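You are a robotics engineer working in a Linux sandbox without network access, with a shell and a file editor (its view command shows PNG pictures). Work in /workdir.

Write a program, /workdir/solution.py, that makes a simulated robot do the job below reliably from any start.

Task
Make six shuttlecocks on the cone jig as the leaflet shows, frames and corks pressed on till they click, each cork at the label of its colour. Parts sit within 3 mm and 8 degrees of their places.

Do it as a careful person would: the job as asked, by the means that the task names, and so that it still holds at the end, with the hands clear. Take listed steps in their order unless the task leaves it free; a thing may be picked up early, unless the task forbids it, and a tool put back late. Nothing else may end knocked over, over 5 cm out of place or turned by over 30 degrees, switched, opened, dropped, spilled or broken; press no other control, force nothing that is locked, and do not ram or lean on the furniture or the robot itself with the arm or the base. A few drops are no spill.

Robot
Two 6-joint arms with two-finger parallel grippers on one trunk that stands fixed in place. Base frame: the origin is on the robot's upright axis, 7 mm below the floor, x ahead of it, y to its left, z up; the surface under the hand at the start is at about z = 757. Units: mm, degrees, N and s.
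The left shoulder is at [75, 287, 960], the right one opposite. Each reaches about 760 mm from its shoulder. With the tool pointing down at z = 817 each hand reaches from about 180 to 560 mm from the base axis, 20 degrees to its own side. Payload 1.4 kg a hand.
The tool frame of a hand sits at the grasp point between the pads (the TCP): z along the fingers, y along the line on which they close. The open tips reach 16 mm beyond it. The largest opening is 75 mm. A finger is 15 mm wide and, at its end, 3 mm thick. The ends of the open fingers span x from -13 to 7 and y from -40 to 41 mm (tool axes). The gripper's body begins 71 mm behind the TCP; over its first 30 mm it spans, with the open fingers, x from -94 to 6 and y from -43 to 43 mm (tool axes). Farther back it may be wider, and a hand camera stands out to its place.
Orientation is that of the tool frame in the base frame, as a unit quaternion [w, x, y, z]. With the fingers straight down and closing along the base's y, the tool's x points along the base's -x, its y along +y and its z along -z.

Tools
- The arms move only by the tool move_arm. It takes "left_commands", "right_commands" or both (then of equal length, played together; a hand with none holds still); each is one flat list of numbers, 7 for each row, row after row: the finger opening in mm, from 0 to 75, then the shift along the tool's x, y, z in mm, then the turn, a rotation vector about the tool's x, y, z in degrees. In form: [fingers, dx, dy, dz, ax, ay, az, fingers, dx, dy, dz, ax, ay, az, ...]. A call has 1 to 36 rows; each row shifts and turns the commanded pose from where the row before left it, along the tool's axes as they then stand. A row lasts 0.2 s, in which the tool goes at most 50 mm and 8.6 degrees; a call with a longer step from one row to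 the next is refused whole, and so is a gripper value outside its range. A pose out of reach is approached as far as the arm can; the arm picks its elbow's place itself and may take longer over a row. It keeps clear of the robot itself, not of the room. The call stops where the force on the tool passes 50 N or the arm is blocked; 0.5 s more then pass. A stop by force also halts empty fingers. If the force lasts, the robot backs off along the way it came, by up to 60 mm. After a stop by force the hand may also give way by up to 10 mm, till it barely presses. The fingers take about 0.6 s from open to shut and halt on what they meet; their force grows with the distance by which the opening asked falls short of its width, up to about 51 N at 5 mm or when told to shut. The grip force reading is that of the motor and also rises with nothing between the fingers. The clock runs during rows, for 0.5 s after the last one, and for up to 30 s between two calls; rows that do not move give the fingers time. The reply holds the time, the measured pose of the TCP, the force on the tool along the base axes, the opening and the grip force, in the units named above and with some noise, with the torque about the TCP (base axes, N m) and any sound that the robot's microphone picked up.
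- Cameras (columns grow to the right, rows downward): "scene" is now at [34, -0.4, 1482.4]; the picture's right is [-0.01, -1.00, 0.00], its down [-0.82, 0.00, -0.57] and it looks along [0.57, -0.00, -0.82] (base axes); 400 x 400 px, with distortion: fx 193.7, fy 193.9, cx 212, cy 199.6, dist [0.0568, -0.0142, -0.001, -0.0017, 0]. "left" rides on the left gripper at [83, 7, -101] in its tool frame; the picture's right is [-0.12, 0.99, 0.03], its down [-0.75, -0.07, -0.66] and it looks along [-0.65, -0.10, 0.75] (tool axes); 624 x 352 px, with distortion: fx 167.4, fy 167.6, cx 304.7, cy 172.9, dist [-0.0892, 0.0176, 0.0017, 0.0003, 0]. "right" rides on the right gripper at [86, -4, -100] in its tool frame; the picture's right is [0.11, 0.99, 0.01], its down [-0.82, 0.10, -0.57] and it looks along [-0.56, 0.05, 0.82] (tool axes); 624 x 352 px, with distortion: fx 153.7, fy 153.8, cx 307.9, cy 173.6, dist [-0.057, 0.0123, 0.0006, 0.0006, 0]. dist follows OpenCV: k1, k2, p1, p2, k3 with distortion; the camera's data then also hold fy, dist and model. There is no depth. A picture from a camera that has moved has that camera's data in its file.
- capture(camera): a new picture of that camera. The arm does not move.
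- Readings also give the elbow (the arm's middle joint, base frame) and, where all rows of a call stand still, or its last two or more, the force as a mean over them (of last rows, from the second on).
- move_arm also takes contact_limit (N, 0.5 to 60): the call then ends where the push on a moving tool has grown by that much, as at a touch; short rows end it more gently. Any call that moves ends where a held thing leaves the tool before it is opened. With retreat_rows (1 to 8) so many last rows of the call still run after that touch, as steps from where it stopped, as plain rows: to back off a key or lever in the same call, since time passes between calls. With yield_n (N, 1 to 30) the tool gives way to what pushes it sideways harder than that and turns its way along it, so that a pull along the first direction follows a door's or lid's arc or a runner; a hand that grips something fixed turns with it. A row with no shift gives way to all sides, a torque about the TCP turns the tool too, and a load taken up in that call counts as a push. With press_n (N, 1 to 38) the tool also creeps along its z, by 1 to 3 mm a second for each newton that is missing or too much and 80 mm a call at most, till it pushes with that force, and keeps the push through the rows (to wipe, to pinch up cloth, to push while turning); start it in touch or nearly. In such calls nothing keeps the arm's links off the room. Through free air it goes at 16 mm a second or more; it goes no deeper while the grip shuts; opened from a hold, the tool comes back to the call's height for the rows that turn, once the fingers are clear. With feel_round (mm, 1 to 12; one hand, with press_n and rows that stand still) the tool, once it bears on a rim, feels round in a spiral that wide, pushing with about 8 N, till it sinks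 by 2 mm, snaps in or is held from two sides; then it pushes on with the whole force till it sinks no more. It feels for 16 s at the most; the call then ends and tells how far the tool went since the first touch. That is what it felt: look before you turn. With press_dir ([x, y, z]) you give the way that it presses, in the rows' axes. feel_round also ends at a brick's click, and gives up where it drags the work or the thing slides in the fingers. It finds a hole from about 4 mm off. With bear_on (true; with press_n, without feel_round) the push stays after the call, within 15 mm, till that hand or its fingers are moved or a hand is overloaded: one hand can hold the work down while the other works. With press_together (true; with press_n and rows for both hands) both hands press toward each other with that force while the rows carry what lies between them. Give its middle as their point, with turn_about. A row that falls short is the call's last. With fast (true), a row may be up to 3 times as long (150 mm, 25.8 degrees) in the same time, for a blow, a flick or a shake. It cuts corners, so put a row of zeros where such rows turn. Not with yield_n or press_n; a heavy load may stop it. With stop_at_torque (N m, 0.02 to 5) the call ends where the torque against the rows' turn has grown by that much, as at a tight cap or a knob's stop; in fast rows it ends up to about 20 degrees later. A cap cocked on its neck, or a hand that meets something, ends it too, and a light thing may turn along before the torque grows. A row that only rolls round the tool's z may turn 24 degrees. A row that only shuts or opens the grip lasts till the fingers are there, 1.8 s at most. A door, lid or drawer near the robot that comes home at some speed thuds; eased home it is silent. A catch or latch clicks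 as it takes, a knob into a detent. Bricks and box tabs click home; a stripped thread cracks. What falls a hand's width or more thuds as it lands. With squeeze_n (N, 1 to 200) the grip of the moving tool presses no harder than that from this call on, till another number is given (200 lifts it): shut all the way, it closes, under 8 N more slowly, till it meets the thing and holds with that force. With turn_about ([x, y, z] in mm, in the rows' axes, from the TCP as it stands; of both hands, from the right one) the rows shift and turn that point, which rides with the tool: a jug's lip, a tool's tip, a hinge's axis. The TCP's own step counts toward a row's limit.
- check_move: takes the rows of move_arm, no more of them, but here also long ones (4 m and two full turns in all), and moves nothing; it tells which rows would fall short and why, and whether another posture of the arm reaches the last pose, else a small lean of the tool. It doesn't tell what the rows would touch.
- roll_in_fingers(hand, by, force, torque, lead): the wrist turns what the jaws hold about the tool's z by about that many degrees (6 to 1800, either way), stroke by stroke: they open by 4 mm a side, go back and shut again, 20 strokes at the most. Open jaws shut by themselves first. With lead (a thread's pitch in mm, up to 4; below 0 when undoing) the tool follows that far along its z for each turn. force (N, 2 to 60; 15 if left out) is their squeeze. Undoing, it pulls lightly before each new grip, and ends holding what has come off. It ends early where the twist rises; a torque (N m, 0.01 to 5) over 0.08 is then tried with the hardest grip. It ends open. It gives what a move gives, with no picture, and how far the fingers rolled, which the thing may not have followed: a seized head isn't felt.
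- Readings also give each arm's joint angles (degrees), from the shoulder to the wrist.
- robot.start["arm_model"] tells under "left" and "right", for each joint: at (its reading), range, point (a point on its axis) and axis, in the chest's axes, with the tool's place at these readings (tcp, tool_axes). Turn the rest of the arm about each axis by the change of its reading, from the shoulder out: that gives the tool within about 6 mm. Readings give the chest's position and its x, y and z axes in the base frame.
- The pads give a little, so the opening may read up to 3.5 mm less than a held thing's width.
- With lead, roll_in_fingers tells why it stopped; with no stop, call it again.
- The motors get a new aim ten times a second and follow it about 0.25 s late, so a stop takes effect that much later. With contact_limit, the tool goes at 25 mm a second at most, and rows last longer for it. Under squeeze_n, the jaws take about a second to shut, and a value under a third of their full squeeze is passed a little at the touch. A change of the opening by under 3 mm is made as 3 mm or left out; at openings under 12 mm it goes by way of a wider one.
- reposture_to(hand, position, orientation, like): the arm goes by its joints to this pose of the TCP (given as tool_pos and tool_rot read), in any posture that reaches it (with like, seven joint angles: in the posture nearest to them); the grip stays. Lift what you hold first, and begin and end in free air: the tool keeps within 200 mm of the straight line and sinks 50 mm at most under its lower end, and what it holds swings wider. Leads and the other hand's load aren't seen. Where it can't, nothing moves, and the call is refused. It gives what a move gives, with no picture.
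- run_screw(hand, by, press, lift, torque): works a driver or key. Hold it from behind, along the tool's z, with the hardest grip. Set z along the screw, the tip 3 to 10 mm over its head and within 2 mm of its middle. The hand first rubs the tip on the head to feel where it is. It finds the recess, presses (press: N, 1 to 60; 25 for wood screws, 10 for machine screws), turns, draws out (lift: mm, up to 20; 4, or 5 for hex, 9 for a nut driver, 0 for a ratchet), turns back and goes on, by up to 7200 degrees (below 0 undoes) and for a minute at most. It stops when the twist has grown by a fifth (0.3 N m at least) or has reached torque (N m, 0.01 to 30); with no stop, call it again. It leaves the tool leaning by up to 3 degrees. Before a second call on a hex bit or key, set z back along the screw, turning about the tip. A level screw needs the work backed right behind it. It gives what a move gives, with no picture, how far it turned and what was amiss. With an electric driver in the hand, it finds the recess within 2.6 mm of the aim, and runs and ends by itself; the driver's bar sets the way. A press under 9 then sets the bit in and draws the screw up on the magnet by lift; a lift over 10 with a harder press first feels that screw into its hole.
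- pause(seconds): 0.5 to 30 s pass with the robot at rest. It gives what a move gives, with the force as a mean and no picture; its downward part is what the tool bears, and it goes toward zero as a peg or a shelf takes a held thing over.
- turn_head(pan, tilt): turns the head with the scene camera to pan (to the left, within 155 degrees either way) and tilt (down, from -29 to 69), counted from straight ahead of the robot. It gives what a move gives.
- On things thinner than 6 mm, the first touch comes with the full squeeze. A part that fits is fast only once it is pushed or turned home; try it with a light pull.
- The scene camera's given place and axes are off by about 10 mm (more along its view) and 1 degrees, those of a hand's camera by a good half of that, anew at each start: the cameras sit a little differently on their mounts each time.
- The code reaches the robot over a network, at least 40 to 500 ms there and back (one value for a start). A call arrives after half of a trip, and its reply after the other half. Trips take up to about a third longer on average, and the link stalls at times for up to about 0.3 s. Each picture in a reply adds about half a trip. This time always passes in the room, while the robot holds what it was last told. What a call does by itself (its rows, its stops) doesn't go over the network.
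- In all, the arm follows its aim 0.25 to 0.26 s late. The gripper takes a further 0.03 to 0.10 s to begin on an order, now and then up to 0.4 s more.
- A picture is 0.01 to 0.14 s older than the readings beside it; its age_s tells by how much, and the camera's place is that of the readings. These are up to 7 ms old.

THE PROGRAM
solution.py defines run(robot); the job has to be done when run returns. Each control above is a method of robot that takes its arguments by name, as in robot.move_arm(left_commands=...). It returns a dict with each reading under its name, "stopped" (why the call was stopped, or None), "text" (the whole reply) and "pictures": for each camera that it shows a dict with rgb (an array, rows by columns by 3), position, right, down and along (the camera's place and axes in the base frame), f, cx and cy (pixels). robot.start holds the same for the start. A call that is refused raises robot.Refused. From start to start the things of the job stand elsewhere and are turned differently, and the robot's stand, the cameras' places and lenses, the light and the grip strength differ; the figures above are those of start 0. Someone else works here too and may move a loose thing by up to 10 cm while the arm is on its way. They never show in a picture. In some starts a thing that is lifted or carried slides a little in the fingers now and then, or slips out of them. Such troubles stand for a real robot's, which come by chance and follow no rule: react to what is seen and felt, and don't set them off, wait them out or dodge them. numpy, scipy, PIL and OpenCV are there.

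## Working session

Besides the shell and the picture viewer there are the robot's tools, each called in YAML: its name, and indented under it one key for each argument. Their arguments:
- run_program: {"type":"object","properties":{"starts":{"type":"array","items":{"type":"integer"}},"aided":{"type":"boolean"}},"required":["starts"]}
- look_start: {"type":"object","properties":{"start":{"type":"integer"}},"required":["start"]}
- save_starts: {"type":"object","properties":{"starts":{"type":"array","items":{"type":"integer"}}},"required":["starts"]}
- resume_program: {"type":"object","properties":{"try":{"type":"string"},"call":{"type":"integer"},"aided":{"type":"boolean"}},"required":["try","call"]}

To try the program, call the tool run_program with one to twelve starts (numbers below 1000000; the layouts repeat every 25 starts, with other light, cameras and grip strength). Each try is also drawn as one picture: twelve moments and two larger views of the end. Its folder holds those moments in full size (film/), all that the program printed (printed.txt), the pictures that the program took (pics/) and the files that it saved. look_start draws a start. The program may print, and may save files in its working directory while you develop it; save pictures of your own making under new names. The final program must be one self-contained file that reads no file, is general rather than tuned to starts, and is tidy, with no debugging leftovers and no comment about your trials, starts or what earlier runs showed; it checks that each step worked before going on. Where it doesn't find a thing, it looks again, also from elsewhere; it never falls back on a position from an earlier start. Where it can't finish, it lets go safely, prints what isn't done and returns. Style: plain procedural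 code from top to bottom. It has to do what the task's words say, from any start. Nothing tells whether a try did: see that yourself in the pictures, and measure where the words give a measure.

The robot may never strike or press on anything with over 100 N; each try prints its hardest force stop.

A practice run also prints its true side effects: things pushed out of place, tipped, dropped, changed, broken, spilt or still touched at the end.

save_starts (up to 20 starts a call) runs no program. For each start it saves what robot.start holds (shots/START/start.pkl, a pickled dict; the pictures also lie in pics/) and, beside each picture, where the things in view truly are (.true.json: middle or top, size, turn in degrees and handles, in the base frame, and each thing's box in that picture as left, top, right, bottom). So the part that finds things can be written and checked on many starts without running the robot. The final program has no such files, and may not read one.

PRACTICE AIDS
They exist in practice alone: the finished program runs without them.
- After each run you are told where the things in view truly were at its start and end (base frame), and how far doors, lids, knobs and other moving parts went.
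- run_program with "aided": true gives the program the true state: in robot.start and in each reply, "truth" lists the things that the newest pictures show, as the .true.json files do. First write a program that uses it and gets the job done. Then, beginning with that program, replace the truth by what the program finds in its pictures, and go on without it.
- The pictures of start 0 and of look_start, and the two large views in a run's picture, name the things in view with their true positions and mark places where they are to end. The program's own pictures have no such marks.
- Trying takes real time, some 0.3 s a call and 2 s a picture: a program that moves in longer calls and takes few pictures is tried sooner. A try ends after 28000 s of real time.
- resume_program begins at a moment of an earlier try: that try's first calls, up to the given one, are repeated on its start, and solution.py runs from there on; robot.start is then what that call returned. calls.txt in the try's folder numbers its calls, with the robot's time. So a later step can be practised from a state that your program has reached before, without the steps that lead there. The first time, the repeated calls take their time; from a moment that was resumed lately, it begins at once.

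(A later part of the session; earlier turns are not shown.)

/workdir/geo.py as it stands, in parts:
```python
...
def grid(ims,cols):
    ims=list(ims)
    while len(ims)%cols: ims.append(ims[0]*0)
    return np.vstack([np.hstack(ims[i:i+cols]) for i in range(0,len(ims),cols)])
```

run_program:
  starts: [300,301,302,303,304,305,306,307,308,309,310,311]
  aided: false

```text
start 300: the program ran to its end; ended at 1195 s after 566 calls; force stops 0; side effects: none; picture: runs/028_start300/film.png
truly, at the start (base frame, mm): feather crown middle [332.0, -172.0, 777.0], turned 72.0 degrees; feather crown middle [730.0, 280.0, 777.0], turned 27.0 degrees; feather crown middle [388.0, 275.0, 777.0], turned 166.0 degrees; feather crown middle [337.0, -264.0, 777.0], turned -21.0 degrees; feather crown middle [598.0, 70.0, 777.0], turned 123.0 degrees; feather crown middle [528.0, 377.0, 777.0], turned 80.0 degrees; nylon frame middle [524.0, 220.0, 777.0], turned 136.0 degrees; green-striped cork middle [415.0, -333.0, 768.0], turned -113.0 degrees; nylon frame middle [248.0, -191.0, 777.0], turned 53.0 degrees; green-striped cork middle [466.0, -246.0, 768.0], turned -54.0 degrees; nylon frame middle [324.0, -89.0, 777.0], turned 7.0 degrees; blue-striped cork middle [346.0, -336.0, 768.0], turned 29.0 degrees; nylon frame middle [294.0, 161.0, 777.0], turned 49.0 degrees; blue-striped cork middle [571.0, -222.0, 768.0], turned 80.0 degrees; nylon frame middle [602.0, -60.0, 777.0], turned 76.0 degrees; red-striped cork middle [552.0, -459.0, 768.0], turned 119.0 degrees
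truly, at the end (base frame, mm): feather crown middle [421.0, 37.0, 791.0], turned 92.0 degrees; feather crown middle [510.0, 36.0, 791.0], turned 9.0 degrees; feather crown middle [422.0, 132.0, 791.0], turned 147.0 degrees; feather crown middle [419.0, -58.0, 791.0], turned 13.0 degrees; feather crown middle [509.0, -58.0, 791.0], turned 109.0 degrees; feather crown middle [512.0, 131.0, 791.0], turned 51.0 degrees; nylon frame middle [421.0, 37.0, 827.0], turned 110.0 degrees; green-striped cork middle [512.0, 131.0, 853.0], turned -21.0 degrees; nylon frame middle [419.0, -58.0, 827.0], turned 56.0 degrees; green-striped cork middle [422.0, 132.0, 853.0], turned 22.0 degrees; nylon frame middle [512.0, 131.0, 827.0], turned 40.0 degrees; blue-striped cork middle [421.0, 37.0, 853.0], turned 78.0 degrees; nylon frame middle [422.0, 132.0, 827.0], turned 53.0 degrees; blue-striped cork middle [510.0, 36.0, 853.0], turned 107.0 degrees; nylon frame middle [510.0, 36.0, 827.0], turned 88.0 degrees; red-striped cork middle [509.0, -58.0, 853.0], turned 165.0 degrees

start 301: the program ran to its end; ended at 1334 s after 550 calls; force stops 0; side effects: none; picture: runs/028_start301/film.png
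truly, at the start (base frame, mm): feather crown middle [300.0, 345.0, 779.0], turned 119.0 degrees; feather crown middle [477.0, 264.0, 779.0], turned 166.0 degrees; feather crown middle [292.0, 19.0, 779.0], turned 93.0 degrees; feather crown middle [310.0, 159.0, 779.0], turned -140.0 degrees; feather crown middle [642.0, 282.0, 779.0], turned 90.0 degrees; feather crown middle [363.0, -150.0, 779.0], turned -139.0 degrees; nylon frame middle [302.0, -74.0, 779.0], turned 78.0 degrees; green-striped cork middle [475.0, -333.0, 770.0], turned -84.0 degrees; nylon frame middle [304.0, -193.0, 779.0], turned -144.0 degrees; green-striped cork middle [318.0, -309.0, 770.0], turned 26.0 degrees; nylon frame middle [360.0, -249.0, 779.0], turned 80.0 degrees; blue-striped cork middle [413.0, -369.0, 770.0], turned -174.0 degrees; nylon frame middle [594.0, 376.0, 779.0], turned 82.0 degrees; blue-striped cork middle [354.0, -456.0, 770.0], turned -18.0 degrees; nylon frame middle [438.0, -144.0, 779.0], turned 6.0 degrees; red-striped cork middle [540.0, -399.0, 770.0], turned -39.0 degrees
truly, at the end (base frame, mm): feather crown middle [529.0, 130.0, 794.0], turned 91.0 degrees; feather crown middle [436.0, 137.0, 794.0], turned 145.0 degrees; feather crown middle [420.0, -60.0, 794.0], turned 72.0 degrees; feather crown middle [427.0, 39.0, 794.0], turned -144.0 degrees; feather crown middle [522.0, 31.0, 794.0], turned 55.0 degrees; feather crown middle [513.0, -68.0, 794.0], turned -136.0 degrees; nylon frame middle [436.0, 137.0, 832.0], turned 112.0 degrees; green-striped cork middle [436.0, 137.0, 859.0], turned 9.0 degrees; nylon frame middle [529.0, 130.0, 832.0], turned -97.0 degrees; green-striped cork middle [529.0, 130.0, 859.0], turned 117.0 degrees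; nylon frame middle [427.0, 39.0, 832.0], turned 115.0 degrees; blue-striped cork middle [522.0, 31.0, 859.0], turned -128.0 degrees; nylon frame middle [522.0, 31.0, 832.0], turned 60.0 degrees; blue-striped cork middle [427.0, 39.0, 859.0], turned 52.0 degrees; nylon frame middle [420.0, -60.0, 832.0], turned 17.0 degrees; red-striped cork middle [513.0, -68.0, 859.0], turned 0.0 degrees

start 302: the program ran to its end; ended at 1250 s after 567 calls; force stops 0; side effects: none; picture: runs/028_start302/film.png
truly, at the start (base frame, mm): feather crown middle [445.0, -274.0, 770.0], turned -156.0 degrees; feather crown middle [311.0, 379.0, 770.0], turned -154.0 degrees; feather crown middle [341.0, 180.0, 770.0], turned -154.0 degrees; feather crown middle [468.0, -194.0, 770.0], turned -53.0 degrees; feather crown middle [321.0, 262.0, 770.0], turned 44.0 degrees; feather crown middle [615.0, 395.0, 770.0], turned 119.0 degrees; nylon frame middle [352.0, -186.0, 770.0], turned 24.0 degrees; green-striped cork middle [581.0, -438.0, 761.0], turned -76.0 degrees; nylon frame middle [310.0, -273.0, 770.0], turned -142.0 degrees; green-striped cork middle [315.0, -442.0, 761.0], turned 119.0 degrees; nylon frame middle [491.0, 314.0, 770.0], turned 23.0 degrees; blue-striped cork middle [358.0, -396.0, 761.0], turned 64.0 degrees; nylon frame middle [352.0, 40.0, 770.0], turned -66.0 degrees; blue-striped cork middle [609.0, -318.0, 761.0], turned -101.0 degrees; nylon frame middle [624.0, -164.0, 770.0], turned -118.0 degrees; red-striped cork middle [549.0, -377.0, 761.0], turned 144.0 degrees
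truly, at the end (base frame, mm): feather crown middle [569.0, -62.0, 785.0], turned -135.0 degrees; feather crown middle [477.0, 41.0, 785.0], turned 161.0 degrees; feather crown middle [574.0, 139.0, 785.0], turned -146.0 degrees; feather crown middle [474.0, -59.0, 785.0], turned -34.0 degrees; feather crown middle [479.0, 142.0, 785.0], turned 42.0 degrees; feather crown middle [572.0, 40.0, 785.0], turned 81.0 degrees; nylon frame middle [572.0, 40.0, 823.0], turned 55.0 degrees; green-striped cork middle [479.0, 142.0, 851.0], turned 15.0 degrees; nylon frame middle [474.0, -59.0, 823.0], turned -116.0 degrees; green-striped cork middle [574.0, 139.0, 851.0], turned -130.0 degrees; nylon frame middle [479.0, 142.0, 823.0], turned 1.0 degrees; blue-striped cork middle [477.0, 41.0, 851.0], turned 121.0 degrees; nylon frame middle [574.0, 139.0, 823.0], turned -42.0 degrees; blue-striped cork middle [572.0, 40.0, 851.0], turned -27.0 degrees; nylon frame middle [477.0, 41.0, 823.0], turned -94.0 degrees; red-striped cork middle [474.0, -59.0, 851.0], turned -177.0 degrees

start 303: the program ran to its end; ended at 1277 s after 556 calls; force stops 0; side effects: none; picture: runs/028_start303/film.png
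truly, at the start (base frame, mm): feather crown middle [294.0, 140.0, 772.0], turned -115.0 degrees; feather crown middle [426.0, 286.0, 772.0], turned -79.0 degrees; feather crown middle [271.0, -124.0, 772.0], turned 162.0 degrees; feather crown middle [525.0, -184.0, 772.0], turned -84.0 degrees; feather crown middle [523.0, 257.0, 772.0], turned -169.0 degrees; feather crown middle [701.0, 335.0, 772.0], turned 60.0 degrees; nylon frame middle [336.0, -167.0, 772.0], turned -148.0 degrees; green-striped cork middle [622.0, -235.0, 764.0], turned -89.0 degrees; nylon frame middle [345.0, -271.0, 772.0], turned -161.0 degrees; green-striped cork middle [375.0, -370.0, 764.0], turned 25.0 degrees; nylon frame middle [302.0, 259.0, 772.0], turned -115.0 degrees; blue-striped cork middle [359.0, -320.0, 764.0], turned -135.0 degrees; nylon frame middle [448.0, -307.0, 772.0], turned -74.0 degrees; blue-striped cork middle [268.0, -373.0, 764.0], turned 47.0 degrees; nylon frame middle [445.0, -156.0, 772.0], turned -2.0 degrees; red-striped cork middle [514.0, -438.0, 764.0], turned -115.0 degrees
truly, at the end (base frame, mm): feather crown middle [426.0, 28.0, 786.0], turned -109.0 degrees; feather crown middle [428.0, 119.0, 786.0], turned -102.0 degrees; feather crown middle [510.0, -64.0, 786.0], turned 148.0 degrees; feather crown middle [424.0, -62.0, 786.0], turned -65.0 degrees; feather crown middle [514.0, 117.0, 786.0], turned 173.0 degrees; feather crown middle [511.0, 27.0, 786.0], turned 26.0 degrees; nylon frame middle [511.0, 27.0, 820.0], turned -119.0 degrees; green-striped cork middle [514.0, 117.0, 845.0], turned -26.0 degrees; nylon frame middle [510.0, -64.0, 820.0], turned -140.0 degrees; green-striped cork middle [428.0, 119.0, 845.0], turned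 85.0 degrees; nylon frame middle [514.0, 117.0, 820.0], turned -127.0 degrees; blue-striped cork middle [511.0, 27.0, 845.0], turned -96.0 degrees; nylon frame middle [424.0, -62.0, 820.0], turned -41.0 degrees; blue-striped cork middle [426.0, 28.0, 845.0], turned 134.0 degrees; nylon frame middle [426.0, 28.0, 820.0], turned 21.0 degrees; red-striped cork middle [424.0, -62.0, 845.0], turned -65.0 degrees

start 304: the program ran to its end; ended at 1243 s after 569 calls; force stops 0; side effects: none; picture: runs/028_start304/film.png
truly, at the start (base frame, mm): feather crown middle [342.0, 232.0, 769.0], turned -137.0 degrees; feather crown middle [434.0, 405.0, 769.0], turned 128.0 degrees; feather crown middle [623.0, -128.0, 769.0], turned -147.0 degrees; feather crown middle [529.0, -233.0, 769.0], turned 124.0 degrees; feather crown middle [500.0, 261.0, 769.0], turned 160.0 degrees; feather crown middle [641.0, 205.0, 769.0], turned 84.0 degrees; nylon frame middle [322.0, -76.0, 769.0], turned -96.0 degrees; green-striped cork middle [417.0, -258.0, 761.0], turned -12.0 degrees; nylon frame middle [303.0, -152.0, 769.0], turned -116.0 degrees; green-striped cork middle [357.0, -312.0, 761.0], turned 9.0 degrees; nylon frame middle [398.0, -93.0, 769.0], turned 178.0 degrees; blue-striped cork middle [594.0, -251.0, 761.0], turned -17.0 degrees; nylon frame middle [448.0, -111.0, 769.0], turned -39.0 degrees; blue-striped cork middle [698.0, -297.0, 761.0], turned -3.0 degrees; nylon frame middle [316.0, 44.0, 769.0], turned -56.0 degrees; red-striped cork middle [528.0, -314.0, 761.0], turned -171.0 degrees
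truly, at the end (base frame, mm): feather crown middle [466.0, 83.0, 782.0], turned -153.0 degrees; feather crown middle [469.0, 173.0, 782.0], turned 96.0 degrees; feather crown middle [548.0, -9.0, 782.0], turned -151.0 degrees; feather crown middle [463.0, -6.0, 782.0], turned 149.0 degrees; feather crown middle [554.0, 170.0, 782.0], turned 144.0 degrees; feather crown middle [551.0, 81.0, 782.0], turned 71.0 degrees; nylon frame middle [466.0, 83.0, 816.0], turned -72.0 degrees; green-striped cork middle [469.0, 173.0, 841.0], turned 60.0 degrees; nylon frame middle [469.0, 173.0, 816.0], turned -71.0 degrees; green-striped cork middle [554.0, 170.0, 841.0], turned 95.0 degrees; nylon frame middle [554.0, 170.0, 816.0], turned -149.0 degrees; blue-striped cork middle [466.0, 83.0, 841.0], turned 20.0 degrees; nylon frame middle [463.0, -6.0, 816.0], turned -29.0 degrees; blue-striped cork middle [551.0, 81.0, 841.0], turned 70.0 degrees; nylon frame middle [551.0, 81.0, 816.0], turned -36.0 degrees; red-striped cork middle [463.0, -6.0, 841.0], turned -134.0 degrees

start 305: the program ran to its end; ended at 1259 s after 551 calls; force stops 0; side effects: none; picture: runs/028_start305/film.png
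truly, at the start (base frame, mm): feather crown middle [367.0, -40.0, 760.0], turned 16.0 degrees; feather crown middle [417.0, 110.0, 760.0], turned -27.0 degrees; feather crown middle [592.0, 178.0, 760.0], turned -2.0 degrees; feather crown middle [508.0, -177.0, 760.0], turned 94.0 degrees; feather crown middle [550.0, 278.0, 760.0], turned 84.0 degrees; feather crown middle [760.0, 312.0, 760.0], turned 137.0 degrees; nylon frame middle [497.0, 337.0, 760.0], turned 165.0 degrees; green-striped cork middle [478.0, -323.0, 752.0], turned -140.0 degrees; nylon frame middle [397.0, -342.0, 760.0], turned 10.0 degrees; green-striped cork middle [360.0, -280.0, 752.0], turned 12.0 degrees; nylon frame middle [433.0, -141.0, 760.0], turned -20.0 degrees; blue-striped cork middle [426.0, -420.0, 752.0], turned -13.0 degrees; nylon frame middle [407.0, -268.0, 760.0], turned -102.0 degrees; blue-striped cork middle [672.0, -420.0, 752.0], turned 64.0 degrees; nylon frame middle [593.0, -227.0, 760.0], turned -34.0 degrees; red-striped cork middle [480.0, -474.0, 752.0], turned -112.0 degrees
truly, at the end (base frame, mm): feather crown middle [612.0, 85.0, 774.0], turned 48.0 degrees; feather crown middle [603.0, -92.0, 774.0], turned -62.0 degrees; feather crown middle [524.0, 0.0, 774.0], turned -20.0 degrees; feather crown middle [520.0, -88.0, 774.0], turned 105.0 degrees; feather crown middle [527.0, 89.0, 774.0], turned 62.0 degrees; feather crown middle [608.0, -3.0, 774.0], turned 75.0 degrees; nylon frame middle [527.0, 89.0, 807.0], turned 138.0 degrees; green-striped cork middle [527.0, 89.0, 832.0], turned -73.0 degrees; nylon frame middle [520.0, -88.0, 807.0], turned 39.0 degrees; green-striped cork middle [612.0, 85.0, 832.0], turned 75.0 degrees; nylon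 frame middle [612.0, 85.0, 807.0], turned 9.0 degrees; blue-striped cork middle [524.0, 0.0, 832.0], turned 37.0 degrees; nylon frame middle [524.0, 0.0, 807.0], turned -75.0 degrees; blue-striped cork middle [608.0, -3.0, 832.0], turned 104.0 degrees; nylon frame middle [603.0, -92.0, 807.0], turned -22.0 degrees; red-striped cork middle [520.0, -88.0, 832.0], turned -65.0 degrees

start 306: the program ran to its end; ended at 1118 s after 531 calls; force stops 0; side effects: none; picture: runs/028_start306/film.png
truly, at the start (base frame, mm): feather crown middle [344.0, -229.0, 764.0], turned -80.0 degrees; feather crown middle [330.0, 277.0, 764.0], turned -169.0 degrees; feather crown middle [408.0, 246.0, 764.0], turned -140.0 degrees; feather crown middle [442.0, 348.0, 764.0], turned 11.0 degrees; feather crown middle [516.0, 305.0, 764.0], turned -144.0 degrees; feather crown middle [471.0, -198.0, 764.0], turned -158.0 degrees; nylon frame middle [275.0, -27.0, 765.0], turned 143.0 degrees; green-striped cork middle [498.0, -313.0, 756.0], turned -125.0 degrees; nylon frame middle [303.0, -133.0, 765.0], turned -94.0 degrees; green-striped cork middle [336.0, -367.0, 756.0], turned 103.0 degrees; nylon frame middle [403.0, -144.0, 765.0], turned -67.0 degrees; blue-striped cork middle [422.0, -317.0, 756.0], turned 162.0 degrees; nylon frame middle [326.0, 103.0, 765.0], turned 160.0 degrees; blue-striped cork middle [634.0, -322.0, 756.0], turned 151.0 degrees; nylon frame middle [553.0, -151.0, 765.0], turned -148.0 degrees; red-striped cork middle [499.0, -491.0, 756.0], turned 43.0 degrees
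truly, at the end (base frame, mm): feather crown middle [524.0, -63.0, 779.0], turned -67.0 degrees; feather crown middle [531.0, 30.0, 779.0], turned 167.0 degrees; feather crown middle [537.0, 123.0, 779.0], turned -153.0 degrees; feather crown middle [443.0, 35.0, 779.0], turned -34.0 degrees; feather crown middle [450.0, 129.0, 779.0], turned -169.0 degrees; feather crown middle [436.0, -57.0, 779.0], turned -156.0 degrees; nylon frame middle [537.0, 123.0, 814.0], turned 179.0 degrees; green-striped cork middle [450.0, 129.0, 840.0], turned -42.0 degrees; nylon frame middle [443.0, 35.0, 814.0], turned -68.0 degrees; green-striped cork middle [537.0, 123.0, 840.0], turned -158.0 degrees; nylon frame middle [524.0, -63.0, 814.0], turned -66.0 degrees; blue-striped cork middle [443.0, 35.0, 840.0], turned -156.0 degrees; nylon frame middle [450.0, 129.0, 814.0], turned 173.0 degrees; blue-striped cork middle [531.0, 30.0, 840.0], turned -172.0 degrees; nylon frame middle [436.0, -57.0, 814.0], turned -132.0 degrees; red-striped cork middle [524.0, -63.0, 840.0], turned 93.0 degrees

start 307: the program ran to its end; ended at 1463 s after 592 calls; force stops 0; side effects: none; picture: runs/028_start307/film.png
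truly, at the start (base frame, mm): feather crown middle [327.0, 18.0, 766.0], turned 135.0 degrees; feather crown middle [321.0, 348.0, 766.0], turned 77.0 degrees; feather crown middle [428.0, 268.0, 766.0], turned -28.0 degrees; feather crown middle [419.0, -196.0, 766.0], turned -16.0 degrees; feather crown middle [624.0, 239.0, 766.0], turned -16.0 degrees; feather crown middle [720.0, 375.0, 766.0], turned -126.0 degrees; nylon frame middle [361.0, -95.0, 766.0], turned -6.0 degrees; green-striped cork middle [299.0, -348.0, 758.0], turned 13.0 degrees; nylon frame middle [311.0, -170.0, 766.0], turned -126.0 degrees; green-striped cork middle [484.0, -401.0, 758.0], turned -143.0 degrees; nylon frame middle [466.0, -149.0, 766.0], turned -4.0 degrees; blue-striped cork middle [402.0, -319.0, 758.0], turned 136.0 degrees; nylon frame middle [536.0, 306.0, 766.0], turned 166.0 degrees; blue-striped cork middle [509.0, -279.0, 758.0], turned -127.0 degrees; nylon frame middle [558.0, -131.0, 766.0], turned -18.0 degrees; red-striped cork middle [352.0, -417.0, 758.0], turned 17.0 degrees
truly, at the end (base frame, mm): feather crown middle [472.0, 59.0, 780.0], turned 153.0 degrees; feather crown middle [560.0, 148.0, 780.0], turned 56.0 degrees; feather crown middle [474.0, 150.0, 780.0], turned -45.0 degrees; feather crown middle [469.0, -32.0, 780.0], turned -3.0 degrees; feather crown middle [557.0, 57.0, 780.0], turned -43.0 degrees; feather crown middle [555.0, -35.0, 780.0], turned 110.0 degrees; nylon frame middle [474.0, 150.0, 814.0], turned 25.0 degrees; green-striped cork middle [474.0, 150.0, 840.0], turned 115.0 degrees; nylon frame middle [560.0, 148.0, 814.0], turned -80.0 degrees; green-striped cork middle [560.0, 148.0, 840.0], turned -48.0 degrees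; nylon frame middle [472.0, 59.0, 814.0], turned 18.0 degrees; blue-striped cork middle [557.0, 57.0, 840.0], turned -148.0 degrees; nylon frame middle [557.0, 57.0, 814.0], turned 139.0 degrees; blue-striped cork middle [472.0, 59.0, 840.0], turned -88.0 degrees; nylon frame middle [555.0, -35.0, 814.0], turned -11.0 degrees; red-striped cork middle [469.0, -32.0, 840.0], turned 72.0 degrees

start 308: the program ran to its end; ended at 1081 s after 515 calls; force stops 0; side effects: none; picture: runs/028_start308/film.png
truly, at the start (base frame, mm): feather crown middle [444.0, -273.0, 778.0], turned -176.0 degrees; feather crown middle [405.0, 347.0, 778.0], turned -39.0 degrees; feather crown middle [328.0, 69.0, 778.0], turned 41.0 degrees; feather crown middle [540.0, 309.0, 778.0], turned -31.0 degrees; feather crown middle [647.0, 186.0, 778.0], turned 149.0 degrees; feather crown middle [409.0, 212.0, 778.0], turned -91.0 degrees; nylon frame middle [303.0, -225.0, 778.0], turned -99.0 degrees; green-striped cork middle [283.0, -295.0, 769.0], turned -158.0 degrees; nylon frame middle [368.0, -292.0, 778.0], turned -16.0 degrees; green-striped cork middle [321.0, -545.0, 769.0], turned 9.0 degrees; nylon frame middle [332.0, -168.0, 778.0], turned -102.0 degrees; blue-striped cork middle [380.0, -436.0, 769.0], turned 17.0 degrees; nylon frame middle [334.0, -59.0, 778.0], turned -71.0 degrees; blue-striped cork middle [290.0, -424.0, 769.0], turned -49.0 degrees; nylon frame middle [613.0, -296.0, 778.0], turned -163.0 degrees; red-striped cork middle [418.0, -361.0, 769.0], turned 123.0 degrees
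truly, at the end (base frame, mm): feather crown middle [433.0, -114.0, 793.0], turned -149.0 degrees; feather crown middle [457.0, 87.0, 793.0], turned -72.0 degrees; feather crown middle [528.0, -125.0, 793.0], turned 8.0 degrees; feather crown middle [444.0, -13.0, 793.0], turned -72.0 degrees; feather crown middle [540.0, -25.0, 793.0], turned 127.0 degrees; feather crown middle [551.0, 76.0, 793.0], turned -101.0 degrees; nylon frame middle [444.0, -13.0, 832.0], turned -79.0 degrees; green-striped cork middle [551.0, 76.0, 860.0], turned -77.0 degrees; nylon frame middle [433.0, -114.0, 832.0], turned 11.0 degrees; green-striped cork middle [457.0, 87.0, 860.0], turned 97.0 degrees; nylon frame middle [551.0, 76.0, 832.0], turned -68.0 degrees; blue-striped cork middle [540.0, -25.0, 860.0], turned 70.0 degrees; nylon frame middle [457.0, 87.0, 832.0], turned -44.0 degrees; blue-striped cork middle [444.0, -13.0, 860.0], turned 16.0 degrees; nylon frame middle [540.0, -25.0, 832.0], turned -137.0 degrees; red-striped cork middle [433.0, -114.0, 860.0], turned 160.0 degrees

start 309: the program ran to its end; ended at 1384 s after 552 calls; force stops 0; side effects: none; picture: runs/028_start309/film.png
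truly, at the start (base frame, mm): feather crown middle [290.0, -154.0, 770.0], turned 32.0 degrees; feather crown middle [353.0, 319.0, 770.0], turned 171.0 degrees; feather crown middle [556.0, 183.0, 770.0], turned 94.0 degrees; feather crown middle [467.0, 324.0, 770.0], turned -31.0 degrees; feather crown middle [450.0, -303.0, 770.0], turned 142.0 degrees; feather crown middle [669.0, 317.0, 770.0], turned -117.0 degrees; nylon frame middle [272.0, -34.0, 770.0], turned -68.0 degrees; green-striped cork middle [574.0, -368.0, 762.0], turned -45.0 degrees; nylon frame middle [326.0, 228.0, 770.0], turned 121.0 degrees; green-striped cork middle [516.0, -332.0, 762.0], turned -109.0 degrees; nylon frame middle [430.0, -159.0, 770.0], turned -88.0 degrees; blue-striped cork middle [578.0, -414.0, 762.0], turned 37.0 degrees; nylon frame middle [441.0, 242.0, 770.0], turned -4.0 degrees; blue-striped cork middle [326.0, -356.0, 762.0], turned 96.0 degrees; nylon frame middle [551.0, -187.0, 770.0], turned -109.0 degrees; red-striped cork middle [238.0, -350.0, 762.0], turned 136.0 degrees
truly, at the end (base frame, mm): feather crown middle [508.0, -96.0, 783.0], turned 22.0 degrees; feather crown middle [435.0, 3.0, 783.0], turned 127.0 degrees; feather crown middle [529.0, 83.0, 783.0], turned 80.0 degrees; feather crown middle [446.0, 92.0, 783.0], turned -68.0 degrees; feather crown middle [424.0, -86.0, 783.0], turned 175.0 degrees; feather crown middle [518.0, -7.0, 783.0], turned 173.0 degrees; nylon frame middle [508.0, -96.0, 817.0], turned -94.0 degrees; green-striped cork middle [446.0, 92.0, 842.0], turned 7.0 degrees; nylon frame middle [529.0, 83.0, 817.0], turned 111.0 degrees; green-striped cork middle [529.0, 83.0, 842.0], turned -23.0 degrees;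 nylon frame middle [435.0, 3.0, 817.0], turned -69.0 degrees; blue-striped cork middle [518.0, -7.0, 842.0], turned 125.0 degrees; nylon frame middle [446.0, 92.0, 817.0], turned -24.0 degrees; blue-striped cork middle [435.0, 3.0, 842.0], turned 146.0 degrees; nylon frame middle [424.0, -86.0, 817.0], turned -93.0 degrees; red-striped cork middle [424.0, -86.0, 842.0], turned 120.0 degrees

start 310: the program ran to its end; ended at 1143 s after 538 calls; force stops 0; side effects: none; picture: runs/028_start310/film.png
truly, at the start (base frame, mm): feather crown middle [342.0, 79.0, 769.0], turned -45.0 degrees; feather crown middle [698.0, -304.0, 769.0], turned -63.0 degrees; feather crown middle [537.0, 240.0, 769.0], turned 14.0 degrees; feather crown middle [642.0, 210.0, 769.0], turned 118.0 degrees; feather crown middle [671.0, -177.0, 769.0], turned 28.0 degrees; feather crown middle [363.0, 214.0, 769.0], turned 56.0 degrees; nylon frame middle [306.0, -156.0, 769.0], turned -113.0 degrees; green-striped cork middle [540.0, -363.0, 760.0], turned 23.0 degrees; nylon frame middle [370.0, -195.0, 769.0], turned -13.0 degrees; green-striped cork middle [313.0, -384.0, 760.0], turned 24.0 degrees; nylon frame middle [467.0, -189.0, 769.0], turned -78.0 degrees; blue-striped cork middle [444.0, -410.0, 760.0], turned 52.0 degrees; nylon frame middle [493.0, -278.0, 769.0], turned -45.0 degrees; blue-striped cork middle [602.0, -393.0, 760.0], turned 175.0 degrees; nylon frame middle [323.0, -62.0, 769.0], turned -132.0 degrees; red-striped cork middle [384.0, -362.0, 760.0], turned 38.0 degrees
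truly, at the end (base frame, mm): feather crown middle [465.0, -87.0, 784.0], turned -69.0 degrees; feather crown middle [557.0, -95.0, 784.0], turned -40.0 degrees; feather crown middle [481.0, 109.0, 784.0], turned -5.0 degrees; feather crown middle [574.0, 101.0, 784.0], turned 107.0 degrees; feather crown middle [565.0, 2.0, 784.0], turned 44.0 degrees; feather crown middle [473.0, 11.0, 784.0], turned 42.0 degrees; nylon frame middle [574.0, 101.0, 821.0], turned -70.0 degrees; green-striped cork middle [574.0, 101.0, 848.0], turned 107.0 degrees; nylon frame middle [557.0, -95.0, 821.0], turned -9.0 degrees; green-striped cork middle [481.0, 109.0, 848.0], turned 114.0 degrees; nylon frame middle [465.0, -87.0, 821.0], turned -66.0 degrees; blue-striped cork middle [473.0, 11.0, 848.0], turned 104.0 degrees; nylon frame middle [565.0, 2.0, 821.0], turned -17.0 degrees; blue-striped cork middle [565.0, 2.0, 848.0], turned -146.0 degrees; nylon frame middle [473.0, 11.0, 821.0], turned -114.0 degrees; red-striped cork middle [557.0, -95.0, 848.0], turned 72.0 degrees

start 311: the program ran to its end; ended at 1216 s after 570 calls; force stops 0; side effects: none; picture: runs/028_start311/film.png
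truly, at the start (base frame, mm): feather crown middle [530.0, -193.0, 762.0], turned -136.0 degrees; feather crown middle [585.0, 270.0, 762.0], turned -133.0 degrees; feather crown middle [610.0, -181.0, 762.0], turned -167.0 degrees; feather crown middle [423.0, 412.0, 762.0], turned -5.0 degrees; feather crown middle [440.0, 335.0, 762.0], turned -145.0 degrees; feather crown middle [595.0, 390.0, 762.0], turned -135.0 degrees; nylon frame middle [341.0, -72.0, 762.0], turned -58.0 degrees; green-striped cork middle [577.0, -297.0, 754.0], turned -179.0 degrees; nylon frame middle [382.0, -209.0, 762.0], turned 42.0 degrees; green-striped cork middle [461.0, -279.0, 754.0], turned -100.0 degrees; nylon frame middle [586.0, -100.0, 762.0], turned -52.0 degrees; blue-striped cork middle [389.0, -384.0, 754.0], turned -170.0 degrees; nylon frame middle [448.0, -148.0, 762.0], turned 63.0 degrees; blue-striped cork middle [518.0, -384.0, 754.0], turned 137.0 degrees; nylon frame middle [352.0, 318.0, 762.0], turned -177.0 degrees; red-striped cork middle [664.0, -367.0, 754.0], turned 156.0 degrees
truly, at the end (base frame, mm): feather crown middle [477.0, -15.0, 776.0], turned -111.0 degrees; feather crown middle [556.0, 174.0, 776.0], turned -147.0 degrees; feather crown middle [564.0, -10.0, 776.0], turned -149.0 degrees; feather crown middle [468.0, 169.0, 776.0], turned -32.0 degrees; feather crown middle [472.0, 77.0, 776.0], turned -161.0 degrees; feather crown middle [560.0, 81.0, 776.0], turned -165.0 degrees; nylon frame middle [556.0, 174.0, 811.0], turned -20.0 degrees; green-striped cork middle [556.0, 174.0, 837.0], turned -98.0 degrees; nylon frame middle [477.0, -15.0, 811.0], turned 60.0 degrees; green-striped cork middle [468.0, 169.0, 837.0],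 turned -22.0 degrees; nylon frame middle [564.0, -10.0, 811.0], turned -44.0 degrees; blue-striped cork middle [472.0, 77.0, 837.0], turned -112.0 degrees; nylon frame middle [560.0, 81.0, 811.0], turned 87.0 degrees; blue-striped cork middle [560.0, 81.0, 837.0], turned -137.0 degrees; nylon frame middle [472.0, 77.0, 811.0], turned 151.0 degrees; red-striped cork middle [564.0, -10.0, 837.0], turned -167.0 degrees
```

```bash
cd /workdir && ls runs/028_start300 runs/028_start300/film; wc -c runs/028_*/printed.txt; head -c 600 runs/028_start300/calls.txt; echo; grep -ci 'snap\|click' runs/028_*/calls.txt; python3 -c "
import cv2,glob
for f in sorted(glob.glob('runs/028_start300/film/*'))+['runs/028_start300/film.png']: print(f,cv2.imread(f).shape if f.endswith(('png','jpg')) else '')"
```

```text
runs/028_start300:
calls.txt
film
film.png
pics
printed.txt
solution.py

runs/028_start300/film:
00_0s.png
01_24s.png
02_71s.png
03_112s.png
04_171s.png
05_280s.png
06_396s.png
07_618s.png
08_727s.png
09_857s.png
10_1058s.png
11_1195s.png
0 runs/028_start300/printed.txt
0 runs/028_start301/printed.txt
0 runs/028_start302/printed.txt
0 runs/028_start303/printed.txt
0 runs/028_start304/printed.txt
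0 runs/028_start305/printed.txt
0 runs/028_start306/printed.txt
0 runs/028_start307/printed.txt
0 runs/028_start308/printed.txt
0 runs/028_start309/printed.txt
0 runs/028_start310/printed.txt
0 runs/028_start311/printed.txt
0 total
1 2.2 s move_arm
2 4.4 s move_arm
3 5.5 s turn_head
4 5.6 s capture
5 6.3 s capture
6 8.7 s move_arm
7 8.9 s capture
8 10.6 s move_arm
9 10.7 s capture
10 12.4 s move_arm
11 12.6 s capture
12 14.4 s move_arm
13 14.6 s capture
14 18.2 s move_arm
15 21.8 s move_arm
16 24.1 s move_arm
17 24.2 s capture
18 25.9 s move_arm
19 26.1 s capture
20 27.8 s move_arm
21 27.9 s capture
22 29.8 s move_arm
23 29.9 s capture
24 33.9 s move_arm
25 36.5 s move_arm
26 36.7 s capture
27 38.9 s move_arm
28 44.1 s move_arm
29 44.2 s capture
30 44.9 s capture
31 46.9 s move_arm
32 49.5 s move_arm
33 50.5 s move_arm
3
runs/028_start300/calls.txt:0
runs/028_start301/calls.txt:0
runs/028_start302/calls.txt:0
runs/028_start303/calls.txt:0
runs/028_start304/calls.txt:0
runs/028_start305/calls.txt:0
runs/028_start306/calls.txt:0
runs/028_start307/calls.txt:0
runs/028_start308/calls.txt:0
runs/028_start309/calls.txt:0
runs/028_start310/calls.txt:0
runs/028_start311/calls.txt:0
runs/028_start300/film/00_0s.png (400, 640, 3)
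runs/028_start300/film/01_24s.png (400, 640, 3)
runs/028_start300/film/02_71s.png (400, 640, 3)
runs/028_start300/film/03_112s.png (400, 640, 3)
runs/028_start300/film/04_171s.png (400, 640, 3)
runs/028_start300/film/05_280s.png (400, 640, 3)
runs/028_start300/film/06_396s.png (400, 640, 3)
runs/028_start300/film/07_618s.png (400, 640, 3)
runs/028_start300/film/08_727s.png (400, 640, 3)
runs/028_start300/film/09_857s.png (400, 640, 3)
runs/028_start300/film/10_1058s.png (400, 640, 3)
runs/028_start300/film/11_1195s.png (400, 640, 3)
runs/028_start300/film.png (1000, 1280, 3)
```

View /workdir/runs/028_start305/film.png

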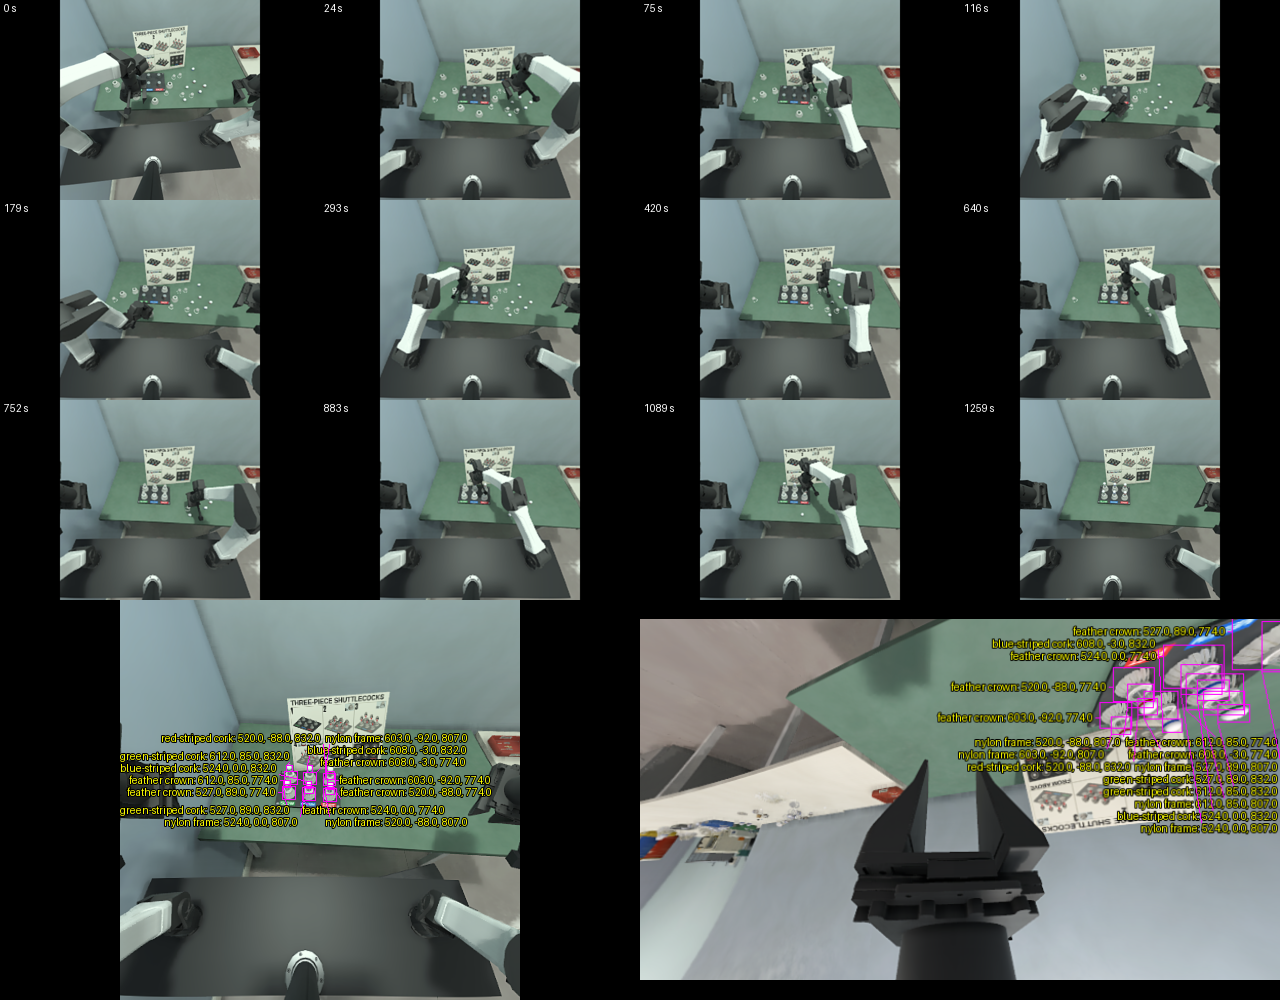

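```bash
cd /workdir && cat > fin.py <<'E'
import cv2,glob,sys,numpy as np
from geo import grid
A,B=[],[]
for d in sorted(glob.glob('runs/%s_*'%sys.argv[1])):
    fs=sorted([f for f in glob.glob(d+'/pics/*.png') if 'scene' not in f],key=lambda f:int(f.split('/')[-1].split('_')[0]))
    im=cv2.imread(fs[-1])[::-1,::-1][110:].copy(); cv2.putText(im,d[-3:],(3,14),0,.5,(0,255,255)); A.append(im)
    im=cv2.imread(sorted(glob.glob(d+'/film/*.png'))[-1])[110:260,200:440]; im=cv2.resize(im,None,fx=2,fy=2,interpolation=cv2.INTER_CUBIC); cv2.putText(im,d[-3:],(3,14),0,.5,(0,255,255)); B.append(im)
cv2.imwrite('v/a.png',grid(A,3)); cv2.imwrite('v/b.png',grid(B,4))
E
python3 fin.py 028
```

```text
(no output)
```

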